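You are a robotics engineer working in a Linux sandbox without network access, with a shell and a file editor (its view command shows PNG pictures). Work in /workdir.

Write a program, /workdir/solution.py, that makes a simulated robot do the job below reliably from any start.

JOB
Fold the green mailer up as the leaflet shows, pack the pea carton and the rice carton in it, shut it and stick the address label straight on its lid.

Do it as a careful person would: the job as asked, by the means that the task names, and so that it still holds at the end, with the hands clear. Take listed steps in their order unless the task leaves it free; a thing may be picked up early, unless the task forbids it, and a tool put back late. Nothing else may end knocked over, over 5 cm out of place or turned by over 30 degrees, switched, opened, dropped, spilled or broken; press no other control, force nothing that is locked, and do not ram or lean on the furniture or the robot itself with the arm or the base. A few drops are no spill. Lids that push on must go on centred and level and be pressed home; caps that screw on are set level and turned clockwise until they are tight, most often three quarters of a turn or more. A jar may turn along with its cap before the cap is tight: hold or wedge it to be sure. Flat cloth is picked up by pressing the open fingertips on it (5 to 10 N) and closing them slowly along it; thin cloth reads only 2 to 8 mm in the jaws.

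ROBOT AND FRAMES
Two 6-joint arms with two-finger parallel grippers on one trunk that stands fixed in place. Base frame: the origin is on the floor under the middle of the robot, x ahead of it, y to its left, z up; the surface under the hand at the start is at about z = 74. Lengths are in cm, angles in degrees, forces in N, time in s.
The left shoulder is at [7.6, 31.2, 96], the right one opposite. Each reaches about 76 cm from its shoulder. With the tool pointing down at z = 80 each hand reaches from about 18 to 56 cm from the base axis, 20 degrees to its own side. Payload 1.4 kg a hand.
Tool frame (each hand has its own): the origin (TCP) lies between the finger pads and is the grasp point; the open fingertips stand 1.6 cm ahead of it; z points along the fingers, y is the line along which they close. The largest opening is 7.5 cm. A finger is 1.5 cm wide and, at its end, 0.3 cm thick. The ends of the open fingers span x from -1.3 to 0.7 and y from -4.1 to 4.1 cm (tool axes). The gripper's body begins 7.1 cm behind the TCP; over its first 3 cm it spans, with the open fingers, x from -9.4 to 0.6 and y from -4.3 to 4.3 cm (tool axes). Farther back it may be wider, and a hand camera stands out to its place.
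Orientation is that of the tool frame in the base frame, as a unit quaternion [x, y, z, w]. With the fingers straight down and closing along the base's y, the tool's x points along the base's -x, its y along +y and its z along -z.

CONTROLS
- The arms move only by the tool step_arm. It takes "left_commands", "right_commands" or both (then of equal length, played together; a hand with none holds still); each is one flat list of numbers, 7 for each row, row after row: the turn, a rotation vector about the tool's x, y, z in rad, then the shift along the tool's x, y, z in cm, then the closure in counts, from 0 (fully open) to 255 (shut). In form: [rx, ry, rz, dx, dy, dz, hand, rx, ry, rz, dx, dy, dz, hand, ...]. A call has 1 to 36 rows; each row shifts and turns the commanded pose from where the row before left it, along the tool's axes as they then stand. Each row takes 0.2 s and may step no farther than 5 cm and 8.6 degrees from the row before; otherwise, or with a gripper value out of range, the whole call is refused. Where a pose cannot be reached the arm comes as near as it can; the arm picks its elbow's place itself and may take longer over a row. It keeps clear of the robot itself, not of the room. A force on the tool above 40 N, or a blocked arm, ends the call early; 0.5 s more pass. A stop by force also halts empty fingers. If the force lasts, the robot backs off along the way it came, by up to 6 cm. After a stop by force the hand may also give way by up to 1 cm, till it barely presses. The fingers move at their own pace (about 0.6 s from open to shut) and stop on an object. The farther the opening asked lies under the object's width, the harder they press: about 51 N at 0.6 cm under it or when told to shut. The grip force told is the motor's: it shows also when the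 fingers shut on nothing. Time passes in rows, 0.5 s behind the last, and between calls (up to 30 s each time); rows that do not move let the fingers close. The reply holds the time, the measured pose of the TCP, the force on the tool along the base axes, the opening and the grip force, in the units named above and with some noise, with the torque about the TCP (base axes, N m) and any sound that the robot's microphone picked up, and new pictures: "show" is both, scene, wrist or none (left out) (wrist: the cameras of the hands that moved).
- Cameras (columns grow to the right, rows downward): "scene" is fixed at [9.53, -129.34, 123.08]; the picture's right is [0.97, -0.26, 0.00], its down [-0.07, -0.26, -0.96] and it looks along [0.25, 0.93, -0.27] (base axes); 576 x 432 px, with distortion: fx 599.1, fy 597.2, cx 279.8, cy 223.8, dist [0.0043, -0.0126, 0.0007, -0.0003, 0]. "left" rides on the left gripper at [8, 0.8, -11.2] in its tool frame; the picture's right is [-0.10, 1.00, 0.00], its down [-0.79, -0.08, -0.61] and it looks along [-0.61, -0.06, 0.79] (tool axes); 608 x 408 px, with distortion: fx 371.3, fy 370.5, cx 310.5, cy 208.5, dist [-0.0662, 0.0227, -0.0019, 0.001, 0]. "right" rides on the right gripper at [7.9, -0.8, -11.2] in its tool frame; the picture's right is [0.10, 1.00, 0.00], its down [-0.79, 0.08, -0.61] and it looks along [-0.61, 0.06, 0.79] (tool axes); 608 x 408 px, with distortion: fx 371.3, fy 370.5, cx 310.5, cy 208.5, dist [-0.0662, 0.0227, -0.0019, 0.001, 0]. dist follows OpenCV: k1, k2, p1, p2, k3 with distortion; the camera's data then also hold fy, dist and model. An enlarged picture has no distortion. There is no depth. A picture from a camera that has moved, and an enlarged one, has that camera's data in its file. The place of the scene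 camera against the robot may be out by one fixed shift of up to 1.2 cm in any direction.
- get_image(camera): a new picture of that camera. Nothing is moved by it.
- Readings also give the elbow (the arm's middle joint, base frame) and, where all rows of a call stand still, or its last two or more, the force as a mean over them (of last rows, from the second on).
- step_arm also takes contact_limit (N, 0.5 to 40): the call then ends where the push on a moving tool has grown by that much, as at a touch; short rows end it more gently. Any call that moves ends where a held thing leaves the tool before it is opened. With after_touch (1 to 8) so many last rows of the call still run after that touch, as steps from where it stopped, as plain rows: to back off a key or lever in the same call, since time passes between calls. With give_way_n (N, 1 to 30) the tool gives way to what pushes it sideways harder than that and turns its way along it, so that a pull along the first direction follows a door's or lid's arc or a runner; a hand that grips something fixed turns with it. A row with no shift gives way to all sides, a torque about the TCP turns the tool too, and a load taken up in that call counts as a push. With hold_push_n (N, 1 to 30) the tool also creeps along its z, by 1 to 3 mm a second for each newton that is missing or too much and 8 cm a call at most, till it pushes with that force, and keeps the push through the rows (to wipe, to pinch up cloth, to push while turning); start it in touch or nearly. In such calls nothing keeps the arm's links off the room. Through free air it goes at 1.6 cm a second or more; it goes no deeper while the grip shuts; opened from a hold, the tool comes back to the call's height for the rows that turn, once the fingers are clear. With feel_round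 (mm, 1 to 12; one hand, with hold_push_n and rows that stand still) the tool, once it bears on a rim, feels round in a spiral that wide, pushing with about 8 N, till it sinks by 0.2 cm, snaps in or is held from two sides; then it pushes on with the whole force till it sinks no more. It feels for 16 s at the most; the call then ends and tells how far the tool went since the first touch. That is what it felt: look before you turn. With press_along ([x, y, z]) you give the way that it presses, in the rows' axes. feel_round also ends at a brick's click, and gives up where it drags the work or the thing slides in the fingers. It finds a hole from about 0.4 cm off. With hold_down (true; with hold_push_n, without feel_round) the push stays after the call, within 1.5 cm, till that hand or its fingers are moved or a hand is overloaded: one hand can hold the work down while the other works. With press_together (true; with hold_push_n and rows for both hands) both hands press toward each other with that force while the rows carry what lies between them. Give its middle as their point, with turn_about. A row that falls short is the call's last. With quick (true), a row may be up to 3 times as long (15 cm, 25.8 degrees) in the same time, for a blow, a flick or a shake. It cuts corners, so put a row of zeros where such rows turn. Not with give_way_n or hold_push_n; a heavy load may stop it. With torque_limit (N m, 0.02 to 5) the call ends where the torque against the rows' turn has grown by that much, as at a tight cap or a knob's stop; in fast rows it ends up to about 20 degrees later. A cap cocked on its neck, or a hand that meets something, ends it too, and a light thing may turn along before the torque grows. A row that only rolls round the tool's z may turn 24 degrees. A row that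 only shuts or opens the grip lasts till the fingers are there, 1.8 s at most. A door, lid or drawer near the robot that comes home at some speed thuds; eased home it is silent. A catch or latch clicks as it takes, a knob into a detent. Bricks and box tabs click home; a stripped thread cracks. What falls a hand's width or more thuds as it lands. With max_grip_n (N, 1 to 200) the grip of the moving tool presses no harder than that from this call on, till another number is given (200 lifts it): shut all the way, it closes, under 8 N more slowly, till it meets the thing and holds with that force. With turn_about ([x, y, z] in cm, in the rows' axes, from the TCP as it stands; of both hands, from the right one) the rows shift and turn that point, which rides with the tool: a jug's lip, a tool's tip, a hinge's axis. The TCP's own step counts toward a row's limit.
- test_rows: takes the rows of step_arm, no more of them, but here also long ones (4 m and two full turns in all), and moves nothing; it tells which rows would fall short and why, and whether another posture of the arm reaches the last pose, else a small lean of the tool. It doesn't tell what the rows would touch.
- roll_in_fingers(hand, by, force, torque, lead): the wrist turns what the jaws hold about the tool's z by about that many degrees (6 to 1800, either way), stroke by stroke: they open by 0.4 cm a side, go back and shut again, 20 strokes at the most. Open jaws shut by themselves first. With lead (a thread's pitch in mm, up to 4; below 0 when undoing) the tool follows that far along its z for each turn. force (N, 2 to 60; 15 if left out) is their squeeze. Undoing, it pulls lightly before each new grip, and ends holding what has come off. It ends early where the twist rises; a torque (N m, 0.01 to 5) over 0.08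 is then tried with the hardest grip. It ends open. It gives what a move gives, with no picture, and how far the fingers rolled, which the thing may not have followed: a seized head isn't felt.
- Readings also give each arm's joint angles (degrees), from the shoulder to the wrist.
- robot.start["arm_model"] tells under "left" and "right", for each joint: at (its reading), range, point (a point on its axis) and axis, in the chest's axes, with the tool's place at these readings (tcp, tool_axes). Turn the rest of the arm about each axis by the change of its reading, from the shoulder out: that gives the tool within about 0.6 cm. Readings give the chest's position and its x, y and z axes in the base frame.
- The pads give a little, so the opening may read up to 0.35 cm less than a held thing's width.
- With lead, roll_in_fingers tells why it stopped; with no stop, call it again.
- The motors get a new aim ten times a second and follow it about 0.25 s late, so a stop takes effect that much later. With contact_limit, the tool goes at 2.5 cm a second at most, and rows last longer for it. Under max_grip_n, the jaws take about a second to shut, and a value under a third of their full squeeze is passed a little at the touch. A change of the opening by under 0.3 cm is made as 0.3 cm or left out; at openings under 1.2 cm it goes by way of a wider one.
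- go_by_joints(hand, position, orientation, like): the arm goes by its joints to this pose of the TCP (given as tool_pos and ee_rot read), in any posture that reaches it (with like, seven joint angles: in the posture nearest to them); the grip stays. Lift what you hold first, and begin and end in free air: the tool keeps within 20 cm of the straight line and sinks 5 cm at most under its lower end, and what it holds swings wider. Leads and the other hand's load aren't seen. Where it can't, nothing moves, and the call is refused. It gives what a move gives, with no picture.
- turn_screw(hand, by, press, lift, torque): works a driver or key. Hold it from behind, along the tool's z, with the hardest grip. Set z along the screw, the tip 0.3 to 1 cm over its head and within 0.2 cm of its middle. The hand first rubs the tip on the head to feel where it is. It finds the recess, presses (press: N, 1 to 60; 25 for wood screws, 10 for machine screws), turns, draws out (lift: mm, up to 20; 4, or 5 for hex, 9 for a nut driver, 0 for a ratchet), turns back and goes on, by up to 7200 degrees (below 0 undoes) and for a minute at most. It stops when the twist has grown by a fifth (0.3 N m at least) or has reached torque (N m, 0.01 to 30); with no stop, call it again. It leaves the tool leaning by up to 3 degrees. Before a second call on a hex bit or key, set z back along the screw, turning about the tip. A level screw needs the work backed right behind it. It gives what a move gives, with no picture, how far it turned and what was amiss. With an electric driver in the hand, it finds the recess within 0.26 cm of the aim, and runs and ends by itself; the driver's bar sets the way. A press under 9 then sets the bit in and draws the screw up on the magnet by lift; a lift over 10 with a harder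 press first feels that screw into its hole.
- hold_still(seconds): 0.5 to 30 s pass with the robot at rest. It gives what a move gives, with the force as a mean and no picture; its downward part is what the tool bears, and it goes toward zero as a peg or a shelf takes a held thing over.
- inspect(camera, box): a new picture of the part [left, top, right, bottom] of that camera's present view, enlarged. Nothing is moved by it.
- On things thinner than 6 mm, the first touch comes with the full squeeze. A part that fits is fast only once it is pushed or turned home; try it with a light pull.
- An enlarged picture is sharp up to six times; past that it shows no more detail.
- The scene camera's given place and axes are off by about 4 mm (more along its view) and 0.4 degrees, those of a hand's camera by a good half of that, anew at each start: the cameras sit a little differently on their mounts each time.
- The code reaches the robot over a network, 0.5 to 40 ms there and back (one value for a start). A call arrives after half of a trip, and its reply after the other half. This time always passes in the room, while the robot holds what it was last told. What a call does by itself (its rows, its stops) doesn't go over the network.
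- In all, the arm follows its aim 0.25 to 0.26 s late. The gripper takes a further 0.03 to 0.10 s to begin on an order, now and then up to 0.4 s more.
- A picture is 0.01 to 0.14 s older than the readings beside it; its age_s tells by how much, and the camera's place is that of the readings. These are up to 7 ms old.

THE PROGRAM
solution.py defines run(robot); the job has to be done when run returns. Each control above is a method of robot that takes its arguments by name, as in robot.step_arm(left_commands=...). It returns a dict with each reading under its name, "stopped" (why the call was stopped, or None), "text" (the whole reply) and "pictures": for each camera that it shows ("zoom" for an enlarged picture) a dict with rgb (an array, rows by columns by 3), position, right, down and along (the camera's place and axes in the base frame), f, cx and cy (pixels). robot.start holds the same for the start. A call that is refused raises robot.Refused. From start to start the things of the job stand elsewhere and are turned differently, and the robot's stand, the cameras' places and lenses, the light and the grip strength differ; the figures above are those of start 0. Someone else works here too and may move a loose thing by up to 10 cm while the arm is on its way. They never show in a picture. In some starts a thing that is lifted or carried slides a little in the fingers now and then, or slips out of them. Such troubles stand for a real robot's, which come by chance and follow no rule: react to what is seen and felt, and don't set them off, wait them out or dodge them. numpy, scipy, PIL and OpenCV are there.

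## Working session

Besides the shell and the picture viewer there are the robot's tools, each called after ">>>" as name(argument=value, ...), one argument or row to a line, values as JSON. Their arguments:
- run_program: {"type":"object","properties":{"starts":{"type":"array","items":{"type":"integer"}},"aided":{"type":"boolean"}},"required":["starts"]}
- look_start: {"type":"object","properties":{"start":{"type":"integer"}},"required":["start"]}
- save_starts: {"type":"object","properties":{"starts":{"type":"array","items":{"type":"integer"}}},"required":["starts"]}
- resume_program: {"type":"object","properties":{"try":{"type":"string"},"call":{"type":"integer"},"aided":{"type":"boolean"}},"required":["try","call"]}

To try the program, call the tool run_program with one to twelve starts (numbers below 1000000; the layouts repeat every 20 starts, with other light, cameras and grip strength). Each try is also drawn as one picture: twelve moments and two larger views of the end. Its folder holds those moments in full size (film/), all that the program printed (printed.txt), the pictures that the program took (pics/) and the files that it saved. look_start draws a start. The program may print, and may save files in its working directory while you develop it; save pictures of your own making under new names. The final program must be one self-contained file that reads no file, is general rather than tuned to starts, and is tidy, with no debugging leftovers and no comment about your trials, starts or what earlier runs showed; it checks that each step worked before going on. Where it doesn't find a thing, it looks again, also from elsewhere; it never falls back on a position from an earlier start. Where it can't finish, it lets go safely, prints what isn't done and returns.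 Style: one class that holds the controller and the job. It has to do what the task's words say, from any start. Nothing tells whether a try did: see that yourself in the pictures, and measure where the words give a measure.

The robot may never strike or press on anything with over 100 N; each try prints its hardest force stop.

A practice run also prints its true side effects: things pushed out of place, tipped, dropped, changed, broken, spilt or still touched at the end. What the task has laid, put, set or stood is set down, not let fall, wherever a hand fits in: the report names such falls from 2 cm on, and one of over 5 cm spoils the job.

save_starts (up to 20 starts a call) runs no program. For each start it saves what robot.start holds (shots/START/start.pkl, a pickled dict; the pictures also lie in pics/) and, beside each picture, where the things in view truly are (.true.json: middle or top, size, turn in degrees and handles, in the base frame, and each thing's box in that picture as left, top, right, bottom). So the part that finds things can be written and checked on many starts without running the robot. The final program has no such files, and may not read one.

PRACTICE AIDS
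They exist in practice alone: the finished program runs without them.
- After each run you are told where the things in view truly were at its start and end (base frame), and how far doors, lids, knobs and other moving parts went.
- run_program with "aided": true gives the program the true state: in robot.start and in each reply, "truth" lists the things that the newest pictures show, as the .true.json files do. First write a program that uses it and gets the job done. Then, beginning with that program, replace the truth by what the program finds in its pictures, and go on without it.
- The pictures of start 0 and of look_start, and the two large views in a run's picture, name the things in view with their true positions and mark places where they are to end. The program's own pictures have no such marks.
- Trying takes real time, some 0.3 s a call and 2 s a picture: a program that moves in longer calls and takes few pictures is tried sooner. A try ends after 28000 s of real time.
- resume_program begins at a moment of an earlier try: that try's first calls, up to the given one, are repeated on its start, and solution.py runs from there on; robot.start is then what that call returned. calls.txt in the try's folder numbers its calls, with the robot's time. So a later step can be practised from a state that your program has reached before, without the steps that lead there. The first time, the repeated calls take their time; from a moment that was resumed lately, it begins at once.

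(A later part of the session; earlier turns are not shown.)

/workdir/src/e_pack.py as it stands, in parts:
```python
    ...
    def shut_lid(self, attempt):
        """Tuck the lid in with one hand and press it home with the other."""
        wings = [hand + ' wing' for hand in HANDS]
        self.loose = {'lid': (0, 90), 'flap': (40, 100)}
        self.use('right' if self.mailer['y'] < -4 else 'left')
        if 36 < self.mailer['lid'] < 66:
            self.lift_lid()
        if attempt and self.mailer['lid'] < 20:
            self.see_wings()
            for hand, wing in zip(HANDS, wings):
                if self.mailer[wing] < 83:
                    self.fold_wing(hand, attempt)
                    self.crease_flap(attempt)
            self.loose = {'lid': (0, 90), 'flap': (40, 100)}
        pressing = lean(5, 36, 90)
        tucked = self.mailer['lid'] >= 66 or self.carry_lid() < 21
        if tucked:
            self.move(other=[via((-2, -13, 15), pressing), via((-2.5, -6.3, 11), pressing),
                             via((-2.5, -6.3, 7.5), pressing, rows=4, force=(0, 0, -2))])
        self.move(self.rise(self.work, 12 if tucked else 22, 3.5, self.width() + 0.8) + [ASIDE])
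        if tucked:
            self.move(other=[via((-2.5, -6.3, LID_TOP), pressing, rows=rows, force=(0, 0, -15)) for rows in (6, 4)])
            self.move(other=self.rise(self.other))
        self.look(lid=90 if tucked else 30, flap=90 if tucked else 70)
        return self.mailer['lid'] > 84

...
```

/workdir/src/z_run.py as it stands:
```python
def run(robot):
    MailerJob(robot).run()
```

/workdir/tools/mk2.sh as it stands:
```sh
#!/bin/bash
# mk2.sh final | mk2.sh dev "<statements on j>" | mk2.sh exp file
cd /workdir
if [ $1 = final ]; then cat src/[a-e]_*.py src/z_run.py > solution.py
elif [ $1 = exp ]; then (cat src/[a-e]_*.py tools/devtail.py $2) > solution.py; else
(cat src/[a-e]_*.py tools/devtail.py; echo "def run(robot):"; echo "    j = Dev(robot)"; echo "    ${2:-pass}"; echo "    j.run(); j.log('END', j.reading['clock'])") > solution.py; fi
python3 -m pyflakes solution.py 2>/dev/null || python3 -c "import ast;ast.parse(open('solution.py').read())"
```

```bash
cd /workdir; sed -i "s/return self.mailer\['lid'\] > 84/return self.mailer['lid'] > 80/" src/e_pack.py; tools/mk2.sh dev "j.TRIES=3; j.TRACE={'fold_side','shut_lid'}"
```

```text
(no output)
```

>>> run_program(
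  starts=[100,103,104,106,107,110,111,113,115,116,117,118],
  aided=true,
)

```text
start 100: the program ran to its end; ended at 775 s after 355 calls; force stops 0; side effects: none; picture: runs/101_start100/film.png
truly, at the start (base frame, cm): green mailer middle [42.0, -0.3, 74.1], turned -75.0 degrees; pea carton middle [38.1, 30.7, 76.3], turned -78.0 degrees; green mailer inside top [42.4, -0.2, 74.3], turned -75.0 degrees; rice carton middle [49.0, 32.3, 76.3], turned -85.0 degrees; address label middle [36.8, -44.4, 82.4], turned -67.0 degrees; green mailer right front ear middle [36.9, -14.8, 74.1], turned to -0.0 degrees (shut 90.0, open 0.0); green mailer front wall middle [33.5, -2.6, 74.1], turned to 0.0 degrees (shut 90.0, open 0.0); green mailer left front ear middle [30.3, 9.7, 74.1], turned to -0.0 degrees (shut 90.0, open 0.0); green mailer left inner wall middle [37.0, 18.0, 74.1], turned to 0.0 degrees (shut 90.0, open 0.0); green mailer left wall top middle [37.8, 15.2, 74.1], turned to 0.0 degrees (shut 90.0, open 0.0); green mailer left outer wall middle [38.6, 12.3, 74.1], turned to 0.0 degrees (shut 90.0, open 0.0); green mailer right outer wall middle [45.4, -12.8, 74.1], turned to 0.0 degrees (shut 90.0, open 0.0); green mailer right wall top middle [46.2, -15.7, 74.1], turned to 0.0 degrees (shut 90.0, open 0.0); green mailer right inner wall middle [46.9, -18.5, 74.1], turned to 0.0 degrees (shut 90.0, open 0.0); green mailer left back ear middle [47.0, 14.3, 74.1], turned to 0.0 degrees (shut 90.0, open 0.0); parcel goods board middle [43.6, 31.5, 75.9], turned -81.0 degrees
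truly, at the end (base frame, cm): green mailer middle [42.8, -3.6, 74.1], turned -90.0 degrees; address label middle [43.2, -5.8, 79.4], turned -91.0 degrees; green mailer left wall top middle [42.8, 6.4, 79.5], turned to 74.6 degrees (shut 90.0, open 0.0); green mailer right wall top middle [42.9, -13.6, 79.5], turned to 89.5 degrees (shut 90.0, open 0.0); green mailer left outer wall middle [42.8, 6.7, 76.8], turned to 89.7 degrees (shut 90.0, open 0.0); green mailer left lid wing middle [42.7, 5.6, 77.3], turned to 90.5 degrees (shut 90.0, open 0.0); green mailer left inner wall middle [42.8, 6.0, 77.0], turned to 104.3 degrees (shut 90.0, open 0.0); green mailer right outer wall middle [42.9, -14.0, 76.8], turned to 89.5 degrees (shut 90.0, open 0.0); green mailer right lid wing middle [42.9, -12.7, 77.3], turned to 91.9 degrees (shut 90.0, open 0.0); green mailer right inner wall middle [42.9, -13.2, 76.9], turned to 89.8 degrees (shut 90.0, open 0.0); green mailer lid middle [42.9, -3.6, 79.2], turned to 91.4 degrees (shut 90.0, open 0.0); label feeder middle [40.2, -42.9, 78.6], turned -67.0 degrees; green mailer front wall middle [36.7, -3.6, 76.8], turned to 89.4 degrees (shut 90.0, open 0.0); green mailer tuck flap middle [37.0, -3.6, 76.7], turned to 88.1 degrees (shut 90.0, open 0.0); parcel goods board middle [43.6, 31.5, 75.9], turned -81.0 degrees; parcel label board middle [44.7, -41.0, 75.9], turned -67.0 degrees
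truly, parts that move: green mailer right front ear turns from 90 (shut) to 0 (open) degrees: -0 at the start, -24.7 to 147.8 on the way, 89.5 at the end; green mailer front wall turns from 90 (shut) to 0 (open) degrees: 0 at the start, 0 to 145.1 on the way, 89.4 at the end; green mailer left front ear turns from 90 (shut) to 0 (open) degrees: -0 at the start, -24.7 to 147 on the way, 89.6 at the end; green mailer left inner wall turns from 90 (shut) to 0 (open) degrees: 0 at the start, -0.7 to 115.7 on the way, 104.3 at the end; green mailer left wall top turns from 90 (shut) to 0 (open) degrees: 0 at the start, -0.8 to 79.7 on the way, 74.6 at the end; green mailer left outer wall turns from 90 (shut) to 0 (open) degrees: 0 at the start, 0 to 90.5 on the way, 89.7 at the end; green mailer right outer wall turns from 90 (shut) to 0 (open) degrees: 0 at the start, 0 to 90.5 on the way, 89.5 at the end; green mailer right wall top turns from 90 (shut) to 0 (open) degrees: 0 at the start, -0.2 to 99.5 on the way, 89.5 at the end

start 103: the program ran to its end; ended at 751 s after 355 calls; force stops 0; side effects: parcel label is still touched; picture: runs/101_start103/film.png
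truly, at the start (base frame, cm): green mailer middle [42.6, -6.7, 74.1], turned -88.0 degrees; pea carton middle [46.2, 39.7, 76.3], turned -172.0 degrees; green mailer inside top [43.0, -6.6, 74.3], turned -88.0 degrees; rice carton middle [47.1, 28.8, 76.3], turned -179.0 degrees; address label middle [44.4, -45.5, 82.4], turned -83.0 degrees; green mailer left front ear middle [33.4, 5.7, 74.1], turned to -0.0 degrees (shut 90.0, open 0.0); green mailer left inner wall middle [41.8, 12.2, 74.1], turned to 0.0 degrees (shut 90.0, open 0.0); green mailer left wall top middle [41.9, 9.3, 74.1], turned to 0.0 degrees (shut 90.0, open 0.0); green mailer left outer wall middle [42.1, 6.3, 74.1], turned to 0.0 degrees (shut 90.0, open 0.0); green mailer front wall middle [33.8, -7.0, 74.1], turned to 0.0 degrees (shut 90.0, open 0.0); green mailer left back ear middle [50.7, 6.4, 74.1], turned to 0.0 degrees (shut 90.0, open 0.0); label feeder middle [48.0, -45.0, 78.6], turned -83.0 degrees; parcel goods board middle [46.7, 34.2, 75.9], turned -175.0 degrees; green mailer back wall middle [51.4, -6.3, 74.1], turned to -0.0 degrees (shut 90.0, open 0.0); green mailer left lid wing middle [59.8, 5.2, 74.1], turned to 0.0 degrees (shut 90.0, open 0.0); green mailer right inner wall middle [43.3, -25.6, 74.1], turned to 0.0 degrees (shut 90.0, open 0.0)
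truly, at the end (base frame, cm): green mailer middle [41.9, -4.0, 74.1], turned -89.0 degrees; address label middle [42.7, -24.6, 90.3], turned 81.0 degrees; green mailer left wall top middle [41.7, 6.0, 79.5], turned to 89.3 degrees (shut 90.0, open 0.0); green mailer right wall top middle [42.0, -14.0, 79.5], turned to 90.0 degrees (shut 90.0, open 0.0); green mailer right outer wall middle [42.0, -14.3, 76.8], turned to 89.5 degrees (shut 90.0, open 0.0); green mailer left outer wall middle [41.7, 6.4, 76.8], turned to 89.5 degrees (shut 90.0, open 0.0); green mailer left lid wing middle [41.6, 5.2, 77.3], turned to 91.1 degrees (shut 90.0, open 0.0); green mailer right lid wing middle [41.9, -13.1, 77.3], turned to 92.0 degrees (shut 90.0, open 0.0); green mailer left inner wall middle [41.7, 5.6, 76.9], turned to 90.0 degrees (shut 90.0, open 0.0); green mailer right inner wall middle [42.0, -13.6, 76.8], turned to 89.2 degrees (shut 90.0, open 0.0); green mailer lid middle [41.9, -4.0, 79.2], turned to 91.1 degrees (shut 90.0, open 0.0); green mailer front wall middle [35.7, -4.1, 76.8], turned to 89.3 degrees (shut 90.0, open 0.0); green mailer tuck flap middle [36.0, -4.1, 76.7], turned to 88.5 degrees (shut 90.0, open 0.0); green mailer back wall middle [48.0, -3.9, 76.8], turned to 91.1 degrees (shut 90.0, open 0.0); parcel goods board middle [46.7, 34.2, 75.9], turned -175.0 degrees; label feeder middle [48.0, -45.0, 78.6], turned -83.0 degrees
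truly, parts that move: green mailer left front ear turns from 90 (shut) to 0 (open) degrees: -0 at the start, -28.4 to 147.1 on the way, 89.5 at the end; green mailer left inner wall turns from 90 (shut) to 0 (open) degrees: 0 at the start, -0.2 to 105.9 on the way, 90 at the end; green mailer left wall top turns from 90 (shut) to 0 (open) degrees: 0 at the start, -0.2 to 99.1 on the way, 89.3 at the end; green mailer left outer wall turns from 90 (shut) to 0 (open) degrees: 0 at the start, 0 to 90.5 on the way, 89.5 at the end; green mailer front wall turns from 90 (shut) to 0 (open) degrees: 0 at the start, 0 to 146.9 on the way, 89.3 at the end; green mailer left back ear turns from 90 (shut) to 0 (open) degrees: 0 at the start, -44.9 to 150.4 on the way, 89.5 at the end; green mailer back wall turns from 90 (shut) to 0 (open) degrees: -0 at the start, -0 to 152.4 on the way, 91.1 at the end; green mailer left lid wing turns from 90 (shut) to 0 (open) degrees: 0 at the start, -17.9 to 162.3 on the way, 91.1 at the end
FAILED shut_lid 0 316
The label may not lie straight on the lid.

start 104: the program ran to its end; ended at 766 s after 359 calls; force stops 0; side effects: none; picture: runs/101_start104/film.png
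truly, at the start (base frame, cm): green mailer middle [38.8, -15.7, 74.1], turned -68.0 degrees; pea carton middle [46.8, 37.7, 76.3], turned 165.0 degrees; green mailer inside top [39.2, -15.6, 74.3], turned -68.0 degrees; rice carton middle [43.4, 27.3, 76.3], turned 158.0 degrees; address label middle [36.8, -47.6, 82.4], turned -98.0 degrees; green mailer front wall middle [30.7, -19.0, 74.1], turned to 0.0 degrees (shut 90.0, open 0.0); green mailer right front ear middle [35.6, -30.7, 74.1], turned to -0.0 degrees (shut 90.0, open 0.0); green mailer right outer wall middle [43.7, -27.8, 74.1], turned to 0.0 degrees (shut 90.0, open 0.0); green mailer left front ear middle [26.0, -7.2, 74.1], turned to -0.0 degrees (shut 90.0, open 0.0); green mailer left inner wall middle [31.7, 1.8, 74.1], turned to 0.0 degrees (shut 90.0, open 0.0); green mailer right wall top middle [44.8, -30.5, 74.1], turned to 0.0 degrees (shut 90.0, open 0.0); green mailer back wall middle [47.0, -12.4, 74.1], turned to -0.0 degrees (shut 90.0, open 0.0); green mailer left outer wall middle [34.0, -3.7, 74.1], turned to 0.0 degrees (shut 90.0, open 0.0); green mailer left wall top middle [32.8, -0.9, 74.1], turned to 0.0 degrees (shut 90.0, open 0.0); green mailer right inner wall middle [45.9, -33.2, 74.1], turned to 0.0 degrees (shut 90.0, open 0.0); green mailer right back ear middle [51.6, -24.2, 74.1], turned to 0.0 degrees (shut 90.0, open 0.0)
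truly, at the end (base frame, cm): green mailer middle [42.0, -5.5, 74.1], turned -90.0 degrees; address label middle [43.0, -7.3, 79.4], turned -90.0 degrees; green mailer right wall top middle [42.0, -15.5, 79.5], turned to 90.2 degrees (shut 90.0, open 0.0); green mailer left wall top middle [42.0, 4.6, 79.5], turned to 89.4 degrees (shut 90.0, open 0.0); green mailer right outer wall middle [42.0, -15.8, 76.8], turned to 89.5 degrees (shut 90.0, open 0.0); green mailer right lid wing middle [41.9, -14.6, 77.3], turned to 90.7 degrees (shut 90.0, open 0.0); green mailer right inner wall middle [42.0, -15.1, 76.8], turned to 89.0 degrees (shut 90.0, open 0.0); green mailer left outer wall middle [42.0, 4.9, 76.8], turned to 89.5 degrees (shut 90.0, open 0.0); green mailer left lid wing middle [41.9, 3.8, 77.3], turned to 89.5 degrees (shut 90.0, open 0.0); green mailer left inner wall middle [42.0, 4.2, 76.9], turned to 89.9 degrees (shut 90.0, open 0.0); green mailer lid middle [42.0, -5.5, 79.2], turned to 91.2 degrees (shut 90.0, open 0.0); green mailer front wall middle [35.8, -5.5, 76.8], turned to 89.4 degrees (shut 90.0, open 0.0); green mailer tuck flap middle [36.1, -5.5, 76.7], turned to 88.3 degrees (shut 90.0, open 0.0); green mailer back wall middle [48.1, -5.5, 76.8], turned to 91.0 degrees (shut 90.0, open 0.0); parcel goods board middle [45.1, 32.5, 75.9], turned 162.0 degrees; label feeder middle [40.5, -48.2, 78.6], turned -98.0 degrees
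truly, parts that move: green mailer front wall turns from 90 (shut) to 0 (open) degrees: 0 at the start, 0 to 145.2 on the way, 89.4 at the end; green mailer right front ear turns from 90 (shut) to 0 (open) degrees: -0 at the start, -25.4 to 148.7 on the way, 89.5 at the end; green mailer right outer wall turns from 90 (shut) to 0 (open) degrees: 0 at the start, 0 to 90.5 on the way, 89.5 at the end; green mailer left front ear turns from 90 (shut) to 0 (open) degrees: -0 at the start, -25.4 to 148 on the way, 89.5 at the end; green mailer left inner wall turns from 90 (shut) to 0 (open) degrees: 0 at the start, -0.2 to 103.8 on the way, 89.9 at the end; green mailer right wall top turns from 90 (shut) to 0 (open) degrees: 0 at the start, -0.4 to 99.5 on the way, 90.2 at the end; green mailer back wall turns from 90 (shut) to 0 (open) degrees: -0 at the start, -0 to 156.1 on the way, 91 at the end; green mailer left outer wall turns from 90 (shut) to 0 (open) degrees: 0 at the start, 0 to 90.6 on the way, 89.5 at the end
FAILED shut_lid 0 320

start 106: the program ran to its end; ended at 689 s after 308 calls; force stops 0; side effects: none; picture: runs/101_start106/film.png
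truly, at the start (base frame, cm): green mailer middle [38.0, 4.1, 74.1], turned -94.0 degrees; pea carton middle [44.1, 50.2, 76.3], turned -154.0 degrees; green mailer inside top [38.4, 4.1, 74.3], turned -94.0 degrees; rice carton middle [48.4, 40.1, 76.3], turned -161.0 degrees; address label middle [34.8, -32.7, 82.4], turned -98.0 degrees; label feeder middle [38.5, -33.3, 78.6], turned -98.0 degrees; green mailer left front ear middle [30.3, 17.4, 74.1], turned to -0.0 degrees (shut 90.0, open 0.0); green mailer left inner wall middle [39.4, 23.0, 74.1], turned to 0.0 degrees (shut 90.0, open 0.0); green mailer left wall top middle [39.2, 20.0, 74.1], turned to 0.0 degrees (shut 90.0, open 0.0); green mailer left outer wall middle [39.0, 17.1, 74.1], turned to 0.0 degrees (shut 90.0, open 0.0); parcel label board middle [43.3, -34.0, 75.9], turned -98.0 degrees; green mailer left back ear middle [47.6, 16.1, 74.1], turned to 0.0 degrees (shut 90.0, open 0.0); green mailer front wall middle [29.2, 4.8, 74.1], turned to 0.0 degrees (shut 90.0, open 0.0); parcel goods board middle [46.3, 45.1, 75.9], turned -157.0 degrees; green mailer back wall middle [46.8, 3.4, 74.1], turned to -0.0 degrees (shut 90.0, open 0.0); green mailer left lid wing middle [56.4, 13.8, 74.1], turned to 0.0 degrees (shut 90.0, open 0.0)
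truly, at the end (base frame, cm): green mailer middle [40.8, -0.7, 74.1], turned -90.0 degrees; pea carton middle [40.9, -4.4, 75.7], turned 179.0 degrees; green mailer inside top [41.2, -0.7, 74.3], turned -90.0 degrees; rice carton middle [40.7, 3.2, 75.7], turned 180.0 degrees; address label middle [34.8, -32.7, 82.4], turned -98.0 degrees; green mailer left lid wing middle [45.1, 8.9, 85.7], turned to 78.0 degrees (shut 90.0, open 0.0); green mailer right lid wing middle [45.2, -9.8, 85.7], turned to 93.0 degrees (shut 90.0, open 0.0); green mailer left wall top middle [40.7, 9.3, 79.5], turned to 81.8 degrees (shut 90.0, open 0.0); green mailer right wall top middle [40.8, -10.8, 79.5], turned to 89.5 degrees (shut 90.0, open 0.0); green mailer left front ear middle [37.3, 9.2, 76.7], turned to 89.5 degrees (shut 90.0, open 0.0); green mailer left outer wall middle [40.7, 9.6, 76.8], turned to 89.5 degrees (shut 90.0, open 0.0); green mailer left inner wall middle [40.7, 8.9, 76.9], turned to 97.4 degrees (shut 90.0, open 0.0); green mailer right outer wall middle [40.8, -11.1, 76.8], turned to 89.5 degrees (shut 90.0, open 0.0); green mailer right inner wall middle [40.8, -10.4, 76.9], turned to 89.7 degrees (shut 90.0, open 0.0); label feeder middle [38.5, -33.3, 78.6], turned -98.0 degrees; green mailer left back ear middle [44.2, 9.3, 76.7], turned to 89.5 degrees (shut 90.0, open 0.0)
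truly, parts that move: green mailer left front ear turns from 90 (shut) to 0 (open) degrees: -0 at the start, -21.1 to 150.5 on the way, 89.5 at the end; green mailer left inner wall turns from 90 (shut) to 0 (open) degrees: 0 at the start, 0 to 112 on the way, 97.4 at the end; green mailer left wall top turns from 90 (shut) to 0 (open) degrees: 0 at the start, -0.2 to 98.9 on the way, 81.8 at the end; green mailer left outer wall turns from 90 (shut) to 0 (open) degrees: 0 at the start, 0 to 90.5 on the way, 89.5 at the end; green mailer left back ear turns from 90 (shut) to 0 (open) degrees: 0 at the start, -40.2 to 148.7 on the way, 89.5 at the end; green mailer front wall turns from 90 (shut) to 0 (open) degrees: 0 at the start, 0 to 143.7 on the way, 89.5 at the end; green mailer back wall turns from 90 (shut) to 0 (open) degrees: -0 at the start, -0 to 160.6 on the way, 90 at the end; green mailer left lid wing turns from 90 (shut) to 0 (open) degrees: 0 at the start, -14.6 to 165.3 on the way, 78 at the end
FAILED fold_wing l 0 278
FAILED fold_wing l 1 292
FAILED fold_wing l 2 306
Not finished: the left lid wing is not folded (the step failed each time); the steps after that are not done.

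start 107: the program ran to its end; ended at 802 s after 378 calls; force stops 0; side effects: none; picture: runs/101_start107/film.png
truly, at the start (base frame, cm): green mailer middle [35.3, -3.7, 74.1], turned -147.0 degrees; pea carton middle [40.9, 38.5, 76.3], turned 138.0 degrees; green mailer inside top [35.5, -4.1, 74.3], turned -147.0 degrees; rice carton middle [33.2, 30.7, 76.3], turned 131.0 degrees; address label middle [36.1, -44.1, 82.4], turned -85.0 degrees; green mailer right back ear middle [29.3, -17.9, 74.1], turned to 0.0 degrees (shut 90.0, open 0.0); green mailer right outer wall middle [24.4, -10.8, 74.1], turned to 0.0 degrees (shut 90.0, open 0.0); green mailer back wall middle [40.1, -11.2, 74.1], turned to -0.0 degrees (shut 90.0, open 0.0); green mailer right wall top middle [21.9, -12.4, 74.1], turned to 0.0 degrees (shut 90.0, open 0.0); green mailer right inner wall middle [19.4, -14.0, 74.1], turned to 0.0 degrees (shut 90.0, open 0.0); green mailer right lid wing middle [35.5, -24.6, 74.1], turned to 0.0 degrees (shut 90.0, open 0.0); green mailer right front ear middle [19.9, -3.3, 74.1], turned to -0.0 degrees (shut 90.0, open 0.0); green mailer lid middle [44.8, -18.4, 74.1], turned to 0.0 degrees (shut 90.0, open 0.0); green mailer front wall middle [30.6, 3.6, 74.1], turned to 0.0 degrees (shut 90.0, open 0.0); green mailer left front ear middle [41.3, 10.4, 74.1], turned to -0.0 degrees (shut 90.0, open 0.0); green mailer left back ear middle [50.7, -4.2, 74.1], turned to 0.0 degrees (shut 90.0, open 0.0)
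truly, at the end (base frame, cm): green mailer middle [42.0, -4.2, 74.1], turned -90.0 degrees; address label middle [42.7, -5.8, 79.4], turned -91.0 degrees; green mailer left wall top middle [42.0, 5.9, 79.5], turned to 86.7 degrees (shut 90.0, open 0.0); green mailer right wall top middle [41.9, -14.2, 79.4], turned to 90.8 degrees (shut 90.0, open 0.0); green mailer left outer wall middle [42.0, 6.2, 76.8], turned to 89.5 degrees (shut 90.0, open 0.0); green mailer right outer wall middle [41.9, -14.5, 76.8], turned to 89.5 degrees (shut 90.0, open 0.0); green mailer left lid wing middle [42.0, 4.9, 77.3], turned to 92.5 degrees (shut 90.0, open 0.0); green mailer right lid wing middle [41.9, -13.4, 77.3], turned to 88.9 degrees (shut 90.0, open 0.0); green mailer left inner wall middle [42.0, 5.5, 76.9], turned to 92.5 degrees (shut 90.0, open 0.0); green mailer right inner wall middle [41.9, -13.8, 76.8], turned to 88.4 degrees (shut 90.0, open 0.0); green mailer lid middle [42.0, -4.2, 79.2], turned to 91.4 degrees (shut 90.0, open 0.0); green mailer front wall middle [35.8, -4.1, 76.8], turned to 89.4 degrees (shut 90.0, open 0.0); green mailer tuck flap middle [36.1, -4.1, 76.7], turned to 88.1 degrees (shut 90.0, open 0.0); label feeder middle [39.8, -43.8, 78.6], turned -85.0 degrees; green mailer back wall middle [48.1, -4.2, 76.8], turned to 90.8 degrees (shut 90.0, open 0.0); parcel goods board middle [37.0, 34.6, 75.9], turned 135.0 degrees
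truly, parts that move: green mailer right back ear turns from 90 (shut) to 0 (open) degrees: 0 at the start, -72.3 to 150.8 on the way, 89.6 at the end; green mailer right outer wall turns from 90 (shut) to 0 (open) degrees: 0 at the start, 0 to 90.5 on the way, 89.5 at the end; green mailer back wall turns from 90 (shut) to 0 (open) degrees: -0 at the start, -0 to 160.3 on the way, 90.8 at the end; green mailer right wall top turns from 90 (shut) to 0 (open) degrees: 0 at the start, -0.3 to 99.4 on the way, 90.8 at the end; green mailer right inner wall turns from 90 (shut) to 0 (open) degrees: 0 at the start, -1.5 to 100.1 on the way, 88.4 at the end; green mailer right lid wing turns from 90 (shut) to 0 (open) degrees: 0 at the start, -5.3 to 163.1 on the way, 88.9 at the end; green mailer right front ear turns from 90 (shut) to 0 (open) degrees: -0 at the start, -20.4 to 147 on the way, 89.5 at the end; green mailer lid turns from 90 (shut) to 0 (open) degrees: 0 at the start, -20.3 to 91.4 on the way, 91.4 at the end
FAILED place_blank 0 61

start 110: the program ran to its end; ended at 777 s after 359 calls; force stops 0; side effects: none; picture: runs/101_start110/film.png
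truly, at the start (base frame, cm): green mailer middle [40.4, -1.9, 74.1], turned -114.0 degrees; pea carton middle [37.6, 34.1, 76.3], turned -84.0 degrees; green mailer inside top [40.8, -2.1, 74.3], turned -114.0 degrees; rice carton middle [48.6, 34.7, 76.3], turned -91.0 degrees; address label middle [40.6, -35.3, 82.4], turned -80.0 degrees; green mailer right front ear middle [27.4, -10.1, 74.1], turned to -0.0 degrees (shut 90.0, open 0.0); green mailer right outer wall middle [35.2, -13.9, 74.1], turned to 0.0 degrees (shut 90.0, open 0.0); green mailer right wall top middle [34.0, -16.6, 74.1], turned to 0.0 degrees (shut 90.0, open 0.0); green mailer right inner wall middle [32.9, -19.3, 74.1], turned to 0.0 degrees (shut 90.0, open 0.0); green mailer front wall middle [32.4, 1.6, 74.1], turned to 0.0 degrees (shut 90.0, open 0.0); green mailer right back ear middle [43.3, -17.1, 74.1], turned to 0.0 degrees (shut 90.0, open 0.0); green mailer back wall middle [48.5, -5.5, 74.1], turned to -0.0 degrees (shut 90.0, open 0.0); green mailer left front ear middle [37.5, 13.2, 74.1], turned to -0.0 degrees (shut 90.0, open 0.0); green mailer right lid wing middle [52.2, -19.2, 74.1], turned to 0.0 degrees (shut 90.0, open 0.0); green mailer left outer wall middle [45.6, 10.0, 74.1], turned to 0.0 degrees (shut 90.0, open 0.0); green mailer lid middle [56.4, -8.9, 74.1], turned to -0.0 degrees (shut 90.0, open 0.0)
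truly, at the end (base frame, cm): green mailer middle [40.9, -3.1, 74.1], turned -91.0 degrees; address label middle [41.7, -5.5, 79.4], turned -96.0 degrees; green mailer right wall top middle [40.7, -13.1, 79.5], turned to 89.8 degrees (shut 90.0, open 0.0); green mailer left wall top middle [41.2, 6.9, 79.5], turned to 87.3 degrees (shut 90.0, open 0.0); green mailer right outer wall middle [40.7, -13.5, 76.8], turned to 89.5 degrees (shut 90.0, open 0.0); green mailer right lid wing middle [40.7, -12.3, 77.3], turned to 91.3 degrees (shut 90.0, open 0.0); green mailer right inner wall middle [40.7, -12.7, 76.8], turned to 89.4 degrees (shut 90.0, open 0.0); green mailer left outer wall middle [41.2, 7.3, 76.8], turned to 89.5 degrees (shut 90.0, open 0.0); green mailer left lid wing middle [41.1, 6.1, 77.3], turned to 90.2 degrees (shut 90.0, open 0.0); green mailer left inner wall middle [41.2, 6.5, 76.9], turned to 91.9 degrees (shut 90.0, open 0.0); label feeder middle [44.3, -34.7, 78.6], turned -80.0 degrees; green mailer lid middle [41.0, -3.1, 79.2], turned to 91.1 degrees (shut 90.0, open 0.0); parcel label board middle [49.1, -33.9, 75.9], turned -80.0 degrees; green mailer front wall middle [34.8, -3.0, 76.8], turned to 89.3 degrees (shut 90.0, open 0.0); green mailer tuck flap middle [35.1, -3.0, 76.7], turned to 88.4 degrees (shut 90.0, open 0.0); green mailer back wall middle [47.0, -3.2, 76.8], turned to 91.1 degrees (shut 90.0, open 0.0)
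truly, parts that move: green mailer right front ear turns from 90 (shut) to 0 (open) degrees: -0 at the start, -15.8 to 151.1 on the way, 89.5 at the end; green mailer right outer wall turns from 90 (shut) to 0 (open) degrees: 0 at the start, 0 to 90.5 on the way, 89.5 at the end; green mailer right wall top turns from 90 (shut) to 0 (open) degrees: 0 at the start, -0.3 to 99.4 on the way, 89.8 at the end; green mailer right inner wall turns from 90 (shut) to 0 (open) degrees: 0 at the start, 0 to 106.2 on the way, 89.4 at the end; green mailer front wall turns from 90 (shut) to 0 (open) degrees: 0 at the start, 0 to 141.9 on the way, 89.3 at the end; green mailer right back ear turns from 90 (shut) to 0 (open) degrees: 0 at the start, -71.1 to 146 on the way, 89.5 at the end; green mailer back wall turns from 90 (shut) to 0 (open) degrees: -0 at the start, -0 to 159.9 on the way, 91.1 at the end; green mailer left front ear turns from 90 (shut) to 0 (open) degrees: -0 at the start, -15.8 to 146.4 on the way, 89.5 at the end
FAILED shut_lid 0 320

start 111: the program ran to its end; ended at 758 s after 357 calls; force stops 1, the hardest at 40 N; side effects: none; picture: runs/101_start111/film.png
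truly, at the start (base frame, cm): green mailer middle [47.0, -12.1, 74.1], turned -62.0 degrees; pea carton middle [47.8, 35.8, 76.3], turned -155.0 degrees; green mailer inside top [47.4, -11.9, 74.3], turned -62.0 degrees; rice carton middle [51.9, 25.6, 76.3], turned -162.0 degrees; address label middle [39.5, -47.9, 82.4], turned -90.0 degrees; green mailer front wall middle [39.3, -16.2, 74.1], turned to 0.0 degrees (shut 90.0, open 0.0); green mailer left front ear middle [33.4, -4.9, 74.1], turned to -0.0 degrees (shut 90.0, open 0.0); green mailer left inner wall middle [38.3, 4.6, 74.1], turned to 0.0 degrees (shut 90.0, open 0.0); green mailer left wall top middle [39.6, 2.0, 74.1], turned to 0.0 degrees (shut 90.0, open 0.0); green mailer left outer wall middle [41.0, -0.6, 74.1], turned to 0.0 degrees (shut 90.0, open 0.0); green mailer right front ear middle [45.2, -27.4, 74.1], turned to -0.0 degrees (shut 90.0, open 0.0); green mailer left back ear middle [48.8, 3.2, 74.1], turned to 0.0 degrees (shut 90.0, open 0.0); green mailer right outer wall middle [53.1, -23.6, 74.1], turned to 0.0 degrees (shut 90.0, open 0.0); green mailer right wall top middle [54.4, -26.3, 74.1], turned to 0.0 degrees (shut 90.0, open 0.0); green mailer back wall middle [54.8, -8.0, 74.1], turned to -0.0 degrees (shut 90.0, open 0.0); green mailer right inner wall middle [55.8, -28.9, 74.1], turned to 0.0 degrees (shut 90.0, open 0.0)
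truly, at the end (base frame, cm): green mailer middle [41.3, -5.0, 74.1], turned -91.0 degrees; address label middle [42.0, -7.0, 79.5], turned -91.0 degrees; green mailer right wall top middle [41.1, -15.1, 79.5], turned to 87.9 degrees (shut 90.0, open 0.0); green mailer left wall top middle [41.6, 5.0, 79.5], turned to 87.0 degrees (shut 90.0, open 0.0); green mailer right outer wall middle [41.1, -15.4, 76.8], turned to 89.5 degrees (shut 90.0, open 0.0); green mailer left outer wall middle [41.6, 5.3, 76.8], turned to 89.5 degrees (shut 90.0, open 0.0); green mailer right lid wing middle [41.1, -14.2, 77.3], turned to 92.3 degrees (shut 90.0, open 0.0); green mailer right inner wall middle [41.1, -14.7, 76.9], turned to 91.3 degrees (shut 90.0, open 0.0); green mailer left lid wing middle [41.5, 4.1, 77.3], turned to 91.2 degrees (shut 90.0, open 0.0); green mailer left inner wall middle [41.5, 4.6, 76.9], turned to 92.2 degrees (shut 90.0, open 0.0); green mailer lid middle [41.4, -5.0, 79.2], turned to 91.4 degrees (shut 90.0, open 0.0); green mailer front wall middle [35.1, -4.9, 76.8], turned to 89.4 degrees (shut 90.0, open 0.0); green mailer tuck flap middle [35.5, -4.9, 76.7], turned to 88.1 degrees (shut 90.0, open 0.0); green mailer back wall middle [47.4, -5.2, 76.8], turned to 90.9 degrees (shut 90.0, open 0.0); parcel goods board middle [49.8, 30.7, 75.9], turned -158.0 degrees; label feeder middle [43.2, -47.9, 78.6], turned -90.0 degrees
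truly, parts that move: green mailer front wall turns from 90 (shut) to 0 (open) degrees: 0 at the start, 0 to 147 on the way, 89.4 at the end; green mailer left front ear turns from 90 (shut) to 0 (open) degrees: -0 at the start, -28.8 to 147.9 on the way, 89.5 at the end; green mailer left inner wall turns from 90 (shut) to 0 (open) degrees: 0 at the start, -0.3 to 102.8 on the way, 92.2 at the end; green mailer left wall top turns from 90 (shut) to 0 (open) degrees: 0 at the start, -0.2 to 99.2 on the way, 87 at the end; green mailer left outer wall turns from 90 (shut) to 0 (open) degrees: 0 at the start, 0 to 90.5 on the way, 89.5 at the end; green mailer right front ear turns from 90 (shut) to 0 (open) degrees: -0 at the start, -28.8 to 147.7 on the way, 89.5 at the end; green mailer left back ear turns from 90 (shut) to 0 (open) degrees: 0 at the start, -47.9 to 150.7 on the way, 89.5 at the end; green mailer right outer wall turns from 90 (shut) to 0 (open) degrees: 0 at the start, 0 to 90.5 on the way, 89.5 at the end

start 113: the program ran to its end; ended at 792 s after 374 calls; force stops 0; side effects: none; picture: runs/101_start113/film.png
truly, at the start (base frame, cm): green mailer middle [43.7, -0.7, 74.1], turned -87.0 degrees; pea carton middle [46.2, 50.0, 76.3], turned 139.0 degrees; green mailer inside top [44.1, -0.7, 74.3], turned -87.0 degrees; rice carton middle [38.6, 42.1, 76.3], turned 132.0 degrees; address label middle [36.0, -38.4, 82.4], turned -79.0 degrees; green mailer right front ear middle [35.6, -13.8, 74.1], turned to -0.0 degrees (shut 90.0, open 0.0); green mailer front wall middle [34.9, -1.1, 74.1], turned to 0.0 degrees (shut 90.0, open 0.0); green mailer left front ear middle [34.4, 11.6, 74.1], turned to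 -0.0 degrees (shut 90.0, open 0.0); green mailer left inner wall middle [42.8, 18.2, 74.1], turned to 0.0 degrees (shut 90.0, open 0.0); green mailer right outer wall middle [44.3, -13.7, 74.1], turned to 0.0 degrees (shut 90.0, open 0.0); green mailer left wall top middle [42.9, 15.3, 74.1], turned to 0.0 degrees (shut 90.0, open 0.0); green mailer right wall top middle [44.4, -16.7, 74.1], turned to 0.0 degrees (shut 90.0, open 0.0); green mailer left outer wall middle [43.1, 12.3, 74.1], turned to 0.0 degrees (shut 90.0, open 0.0); green mailer right inner wall middle [44.5, -19.6, 74.1], turned to 0.0 degrees (shut 90.0, open 0.0); green mailer right back ear middle [52.9, -13.0, 74.1], turned to 0.0 degrees (shut 90.0, open 0.0); green mailer left back ear middle [51.8, 12.4, 74.1], turned to 0.0 degrees (shut 90.0, open 0.0)
truly, at the end (base frame, cm): address label middle [43.3, -7.9, 79.6], turned -101.0 degrees; green mailer left wall top middle [43.6, 6.6, 79.5], turned to 78.4 degrees (shut 90.0, open 0.0); green mailer right wall top middle [43.7, -13.5, 79.5], turned to 89.5 degrees (shut 90.0, open 0.0); green mailer left outer wall middle [43.6, 6.9, 76.8], turned to 89.6 degrees (shut 90.0, open 0.0); green mailer left lid wing middle [43.5, 5.7, 77.3], turned to 91.8 degrees (shut 90.0, open 0.0); green mailer left inner wall middle [43.6, 6.2, 77.0], turned to 100.6 degrees (shut 90.0, open 0.0); green mailer right outer wall middle [43.7, -13.8, 76.8], turned to 89.5 degrees (shut 90.0, open 0.0); green mailer right lid wing middle [43.7, -12.6, 77.3], turned to 91.8 degrees (shut 90.0, open 0.0); green mailer right inner wall middle [43.7, -13.1, 76.9], turned to 89.8 degrees (shut 90.0, open 0.0); label feeder middle [39.6, -37.7, 78.6], turned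 -79.0 degrees; green mailer lid middle [43.7, -3.5, 79.2], turned to 91.3 degrees (shut 90.0, open 0.0); parcel label board middle [44.5, -36.7, 75.9], turned -79.0 degrees; green mailer front wall middle [37.5, -3.5, 76.8], turned to 89.4 degrees (shut 90.0, open 0.0); green mailer tuck flap middle [37.8, -3.5, 76.7], turned to 88.2 degrees (shut 90.0, open 0.0); green mailer back wall middle [49.8, -3.4, 76.8], turned to 90.9 degrees (shut 90.0, open 0.0); parcel goods board middle [42.4, 46.1, 75.9], turned 136.0 degrees
truly, parts that move: green mailer right front ear turns from 90 (shut) to 0 (open) degrees: -0 at the start, -24.2 to 148.7 on the way, 89.5 at the end; green mailer front wall turns from 90 (shut) to 0 (open) degrees: 0 at the start, 0 to 144.8 on the way, 89.4 at the end; green mailer left front ear turns from 90 (shut) to 0 (open) degrees: -0 at the start, -24.2 to 145.9 on the way, 89.5 at the end; green mailer left inner wall turns from 90 (shut) to 0 (open) degrees: 0 at the start, 0 to 112.5 on the way, 100.6 at the end; green mailer right outer wall turns from 90 (shut) to 0 (open) degrees: 0 at the start, 0 to 90.5 on the way, 89.5 at the end; green mailer left wall top turns from 90 (shut) to 0 (open) degrees: 0 at the start, -0.2 to 82.6 on the way, 78.4 at the end; green mailer right wall top turns from 90 (shut) to 0 (open) degrees: 0 at the start, -0.3 to 99.4 on the way, 89.5 at the end; green mailer left outer wall turns from 90 (shut) to 0 (open) degrees: 0 at the start, 0 to 90.5 on the way, 89.6 at the end
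FAILED place_blank 0 47
FAILED pack r 0 242
FAILED shut_lid 0 335
The label may not lie straight on the lid.

start 115: the program ran to its end; ended at 747 s after 362 calls; force stops 0; side effects: none; picture: runs/101_start115/film.png
truly, at the start (base frame, cm): green mailer middle [37.7, -6.8, 74.1], turned -95.0 degrees; pea carton middle [41.6, 26.0, 76.3], turned -85.0 degrees; green mailer inside top [38.1, -6.9, 74.3], turned -95.0 degrees; rice carton middle [52.6, 26.4, 76.3], turned -92.0 degrees; address label middle [39.0, -48.0, 82.4], turned -83.0 degrees; green mailer left front ear middle [30.3, 6.7, 74.1], turned to -0.0 degrees (shut 90.0, open 0.0); green mailer right front ear middle [27.9, -18.6, 74.1], turned to -0.0 degrees (shut 90.0, open 0.0); green mailer front wall middle [29.0, -6.0, 74.1], turned to 0.0 degrees (shut 90.0, open 0.0); green mailer right outer wall middle [36.5, -19.8, 74.1], turned to 0.0 degrees (shut 90.0, open 0.0); green mailer right wall top middle [36.2, -22.7, 74.1], turned to 0.0 degrees (shut 90.0, open 0.0); green mailer left outer wall middle [38.9, 6.1, 74.1], turned to 0.0 degrees (shut 90.0, open 0.0); green mailer left wall top middle [39.2, 9.1, 74.1], turned to 0.0 degrees (shut 90.0, open 0.0); green mailer right inner wall middle [35.9, -25.7, 74.1], turned to 0.0 degrees (shut 90.0, open 0.0); green mailer left inner wall middle [39.5, 12.0, 74.1], turned to 0.0 degrees (shut 90.0, open 0.0); green mailer right back ear middle [45.1, -20.3, 74.1], turned to 0.0 degrees (shut 90.0, open 0.0); green mailer back wall middle [46.5, -7.7, 74.1], turned to -0.0 degrees (shut 90.0, open 0.0)
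truly, at the end (base frame, cm): green mailer middle [41.9, -4.0, 74.1], turned -87.0 degrees; address label middle [39.0, -48.0, 82.4], turned -83.0 degrees; green mailer left wall top middle [41.5, 6.0, 79.5], turned to 87.9 degrees (shut 90.0, open 0.0); green mailer right wall top middle [42.4, -14.0, 79.4], turned to 91.2 degrees (shut 90.0, open 0.0); green mailer left outer wall middle [41.5, 6.3, 76.8], turned to 89.5 degrees (shut 90.0, open 0.0); green mailer left lid wing middle [41.5, 5.2, 77.3], turned to 89.6 degrees (shut 90.0, open 0.0); green mailer left inner wall middle [41.5, 5.6, 76.9], turned to 91.4 degrees (shut 90.0, open 0.0); green mailer right outer wall middle [42.4, -14.4, 76.8], turned to 89.5 degrees (shut 90.0, open 0.0); green mailer right lid wing middle [42.3, -13.2, 77.3], turned to 90.2 degrees (shut 90.0, open 0.0); green mailer right inner wall middle [42.4, -13.7, 76.8], turned to 88.1 degrees (shut 90.0, open 0.0); green mailer lid middle [42.0, -4.0, 79.2], turned to 91.0 degrees (shut 90.0, open 0.0); parcel goods board middle [47.1, 26.2, 75.9], turned -88.0 degrees; green mailer front wall middle [35.8, -4.3, 76.8], turned to 89.2 degrees (shut 90.0, open 0.0); green mailer tuck flap middle [36.1, -4.3, 76.7], turned to 88.5 degrees (shut 90.0, open 0.0); green mailer back wall middle [48.0, -3.8, 76.8], turned to 91.2 degrees (shut 90.0, open 0.0); label feeder middle [42.7, -47.6, 78.6], turned -83.0 degrees
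truly, parts that move: green mailer left front ear turns from 90 (shut) to 0 (open) degrees: -0 at the start, -17.2 to 144.8 on the way, 89.5 at the end; green mailer right front ear turns from 90 (shut) to 0 (open) degrees: -0 at the start, -17.2 to 146.5 on the way, 89.5 at the end; green mailer front wall turns from 90 (shut) to 0 (open) degrees: 0 at the start, 0 to 142.3 on the way, 89.2 at the end; green mailer right outer wall turns from 90 (shut) to 0 (open) degrees: 0 at the start, 0 to 90.5 on the way, 89.5 at the end; green mailer right wall top turns from 90 (shut) to 0 (open) degrees: 0 at the start, -0.2 to 99.4 on the way, 91.2 at the end; green mailer left outer wall turns from 90 (shut) to 0 (open) degrees: 0 at the start, 0 to 90.5 on the way, 89.5 at the end; green mailer left wall top turns from 90 (shut) to 0 (open) degrees: 0 at the start, -0.4 to 99 on the way, 87.9 at the end; green mailer right inner wall turns from 90 (shut) to 0 (open) degrees: 0 at the start, -0.3 to 105 on the way, 88.1 at the end
FAILED pack r 0 237
FAILED shut_lid 0 331
FAILED stick_label 0 346
FAILED stick_label 1 353
FAILED stick_label 2 360
Not finished: the label is not stuck on (the step failed each time); the steps after that are not done.

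start 116: the program ran to its end; ended at 681 s after 328 calls; force stops 0; side effects: none; picture: runs/101_start116/film.png
truly, at the start (base frame, cm): green mailer middle [42.4, -5.4, 74.1], turned -112.0 degrees; pea carton middle [46.8, 26.4, 76.3], turned -91.0 degrees; green mailer inside top [42.8, -5.5, 74.3], turned -112.0 degrees; rice carton middle [57.8, 25.7, 76.3], turned -98.0 degrees; address label middle [42.6, -47.6, 82.4], turned -83.0 degrees; green mailer right wall top middle [36.4, -20.2, 74.1], turned to 0.0 degrees (shut 90.0, open 0.0); green mailer right inner wall middle [35.3, -22.9, 74.1], turned to 0.0 degrees (shut 90.0, open 0.0); green mailer right outer wall middle [37.5, -17.4, 74.1], turned to 0.0 degrees (shut 90.0, open 0.0); green mailer left front ear middle [39.2, 9.7, 74.1], turned to -0.0 degrees (shut 90.0, open 0.0); green mailer right front ear middle [29.6, -13.8, 74.1], turned to -0.0 degrees (shut 90.0, open 0.0); green mailer right back ear middle [45.7, -20.4, 74.1], turned to 0.0 degrees (shut 90.0, open 0.0); green mailer front wall middle [34.3, -2.0, 74.1], turned to 0.0 degrees (shut 90.0, open 0.0); green mailer left outer wall middle [47.4, 6.7, 74.1], turned to 0.0 degrees (shut 90.0, open 0.0); green mailer left wall top middle [48.5, 9.4, 74.1], turned to 0.0 degrees (shut 90.0, open 0.0); green mailer left inner wall middle [49.6, 12.1, 74.1], turned to 0.0 degrees (shut 90.0, open 0.0); green mailer back wall middle [50.6, -8.7, 74.1], turned to -0.0 degrees (shut 90.0, open 0.0)
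truly, at the end (base frame, cm): green mailer middle [43.0, -2.4, 74.1], turned -79.0 degrees; pea carton middle [43.5, -6.2, 75.7], turned 9.0 degrees; green mailer inside top [43.4, -2.3, 74.3], turned -79.0 degrees; rice carton middle [42.3, 1.4, 75.7], turned -169.0 degrees; address label middle [42.6, -47.6, 82.4], turned -83.0 degrees; green mailer left lid wing middle [44.2, 8.5, 85.1], turned to 48.5 degrees (shut 90.0, open 0.0); green mailer right lid wing middle [47.9, -12.0, 85.1], turned to 53.3 degrees (shut 90.0, open 0.0); green mailer right wall top middle [44.9, -12.2, 79.4], turned to 90.7 degrees (shut 90.0, open 0.0); green mailer left wall top middle [41.2, 7.5, 79.5], turned to 87.5 degrees (shut 90.0, open 0.0); green mailer tuck flap middle [45.7, -1.9, 93.3], turned to -0.8 degrees (shut 90.0, open 0.0); green mailer right front ear middle [41.5, -12.9, 76.7], turned to 89.5 degrees (shut 90.0, open 0.0); green mailer right outer wall middle [44.9, -12.6, 76.8], turned to 89.5 degrees (shut 90.0, open 0.0); green mailer left outer wall middle [41.1, 7.8, 76.8], turned to 89.5 degrees (shut 90.0, open 0.0); green mailer left front ear middle [37.8, 6.8, 76.7], turned to 89.5 degrees (shut 90.0, open 0.0); green mailer right inner wall middle [44.8, -11.9, 76.8], turned to 88.5 degrees (shut 90.0, open 0.0); green mailer left inner wall middle [41.3, 7.1, 76.9], turned to 91.7 degrees (shut 90.0, open 0.0)
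truly, parts that move: green mailer right wall top turns from 90 (shut) to 0 (open) degrees: 0 at the start, -0.2 to 99.2 on the way, 90.7 at the end; green mailer right inner wall turns from 90 (shut) to 0 (open) degrees: 0 at the start, 0 to 107.4 on the way, 88.5 at the end; green mailer right outer wall turns from 90 (shut) to 0 (open) degrees: 0 at the start, -0.2 to 90.5 on the way, 89.5 at the end; green mailer left front ear turns from 90 (shut) to 0 (open) degrees: -0 at the start, -29.1 to 144.3 on the way, 89.5 at the end; green mailer right front ear turns from 90 (shut) to 0 (open) degrees: -0 at the start, -29.1 to 148.3 on the way, 89.5 at the end; green mailer right back ear turns from 90 (shut) to 0 (open) degrees: 0 at the start, -69.2 to 146.3 on the way, 89.5 at the end; green mailer front wall turns from 90 (shut) to 0 (open) degrees: 0 at the start, 0 to 147 on the way, 89.5 at the end; green mailer left outer wall turns from 90 (shut) to 0 (open) degrees: 0 at the start, 0 to 90.5 on the way, 89.5 at the end
FAILED place_blank 0 51
FAILED fold_wing r 0 298
FAILED fold_wing r 1 312
FAILED fold_wing r 2 326
Not finished: the right lid wing is not folded (the step failed each time); the steps after that are not done.

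start 117: the program ran to its end; ended at 785 s after 354 calls; force stops 0; side effects: none; picture: runs/101_start117/film.png
truly, at the start (base frame, cm): green mailer middle [38.5, -10.5, 74.1], turned -77.0 degrees; pea carton middle [37.9, 25.3, 76.3], turned -81.0 degrees; green mailer inside top [38.9, -10.4, 74.3], turned -77.0 degrees; rice carton middle [48.9, 26.4, 76.3], turned -88.0 degrees; address label middle [38.2, -43.4, 82.4], turned -81.0 degrees; green mailer front wall middle [29.9, -12.4, 74.1], turned to 0.0 degrees (shut 90.0, open 0.0); green mailer left inner wall middle [34.2, 8.0, 74.1], turned to 0.0 degrees (shut 90.0, open 0.0); green mailer left wall top middle [34.9, 5.1, 74.1], turned to 0.0 degrees (shut 90.0, open 0.0); green mailer left outer wall middle [35.6, 2.2, 74.1], turned to 0.0 degrees (shut 90.0, open 0.0); green mailer right front ear middle [32.9, -24.8, 74.1], turned to -0.0 degrees (shut 90.0, open 0.0); green mailer left front ear middle [27.2, 0.0, 74.1], turned to -0.0 degrees (shut 90.0, open 0.0); green mailer left back ear middle [44.1, 3.9, 74.1], turned to 0.0 degrees (shut 90.0, open 0.0); green mailer right outer wall middle [41.4, -23.1, 74.1], turned to 0.0 degrees (shut 90.0, open 0.0); green mailer right wall top middle [42.1, -26.0, 74.1], turned to 0.0 degrees (shut 90.0, open 0.0); green mailer back wall middle [47.1, -8.5, 74.1], turned to -0.0 degrees (shut 90.0, open 0.0); green mailer right inner wall middle [42.7, -28.9, 74.1], turned to 0.0 degrees (shut 90.0, open 0.0)
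truly, at the end (base frame, cm): green mailer middle [41.7, -3.7, 74.1], turned -92.0 degrees; address label middle [42.4, -6.1, 79.4], turned -93.0 degrees; green mailer left wall top middle [42.0, 6.3, 79.5], turned to 88.4 degrees (shut 90.0, open 0.0); green mailer right wall top middle [41.4, -13.7, 79.5], turned to 87.6 degrees (shut 90.0, open 0.0); green mailer left outer wall middle [42.0, 6.6, 76.8], turned to 89.5 degrees (shut 90.0, open 0.0); green mailer right outer wall middle [41.4, -14.1, 76.8], turned to 89.5 degrees (shut 90.0, open 0.0); green mailer left lid wing middle [42.0, 5.5, 77.3], turned to 88.8 degrees (shut 90.0, open 0.0); green mailer right lid wing middle [41.4, -12.8, 77.3], turned to 92.2 degrees (shut 90.0, open 0.0); green mailer left inner wall middle [42.0, 5.9, 76.9], turned to 90.8 degrees (shut 90.0, open 0.0); green mailer right inner wall middle [41.4, -13.3, 76.9], turned to 91.6 degrees (shut 90.0, open 0.0); parcel goods board middle [43.4, 25.8, 75.9], turned -84.0 degrees; green mailer lid middle [41.8, -3.7, 79.2], turned to 91.2 degrees (shut 90.0, open 0.0); label feeder middle [41.8, -42.8, 78.6], turned -81.0 degrees; green mailer front wall middle [35.6, -3.5, 76.8], turned to 89.4 degrees (shut 90.0, open 0.0); green mailer tuck flap middle [35.9, -3.5, 76.7], turned to 88.3 degrees (shut 90.0, open 0.0); green mailer back wall middle [47.8, -3.9, 76.8], turned to 91.0 degrees (shut 90.0, open 0.0)
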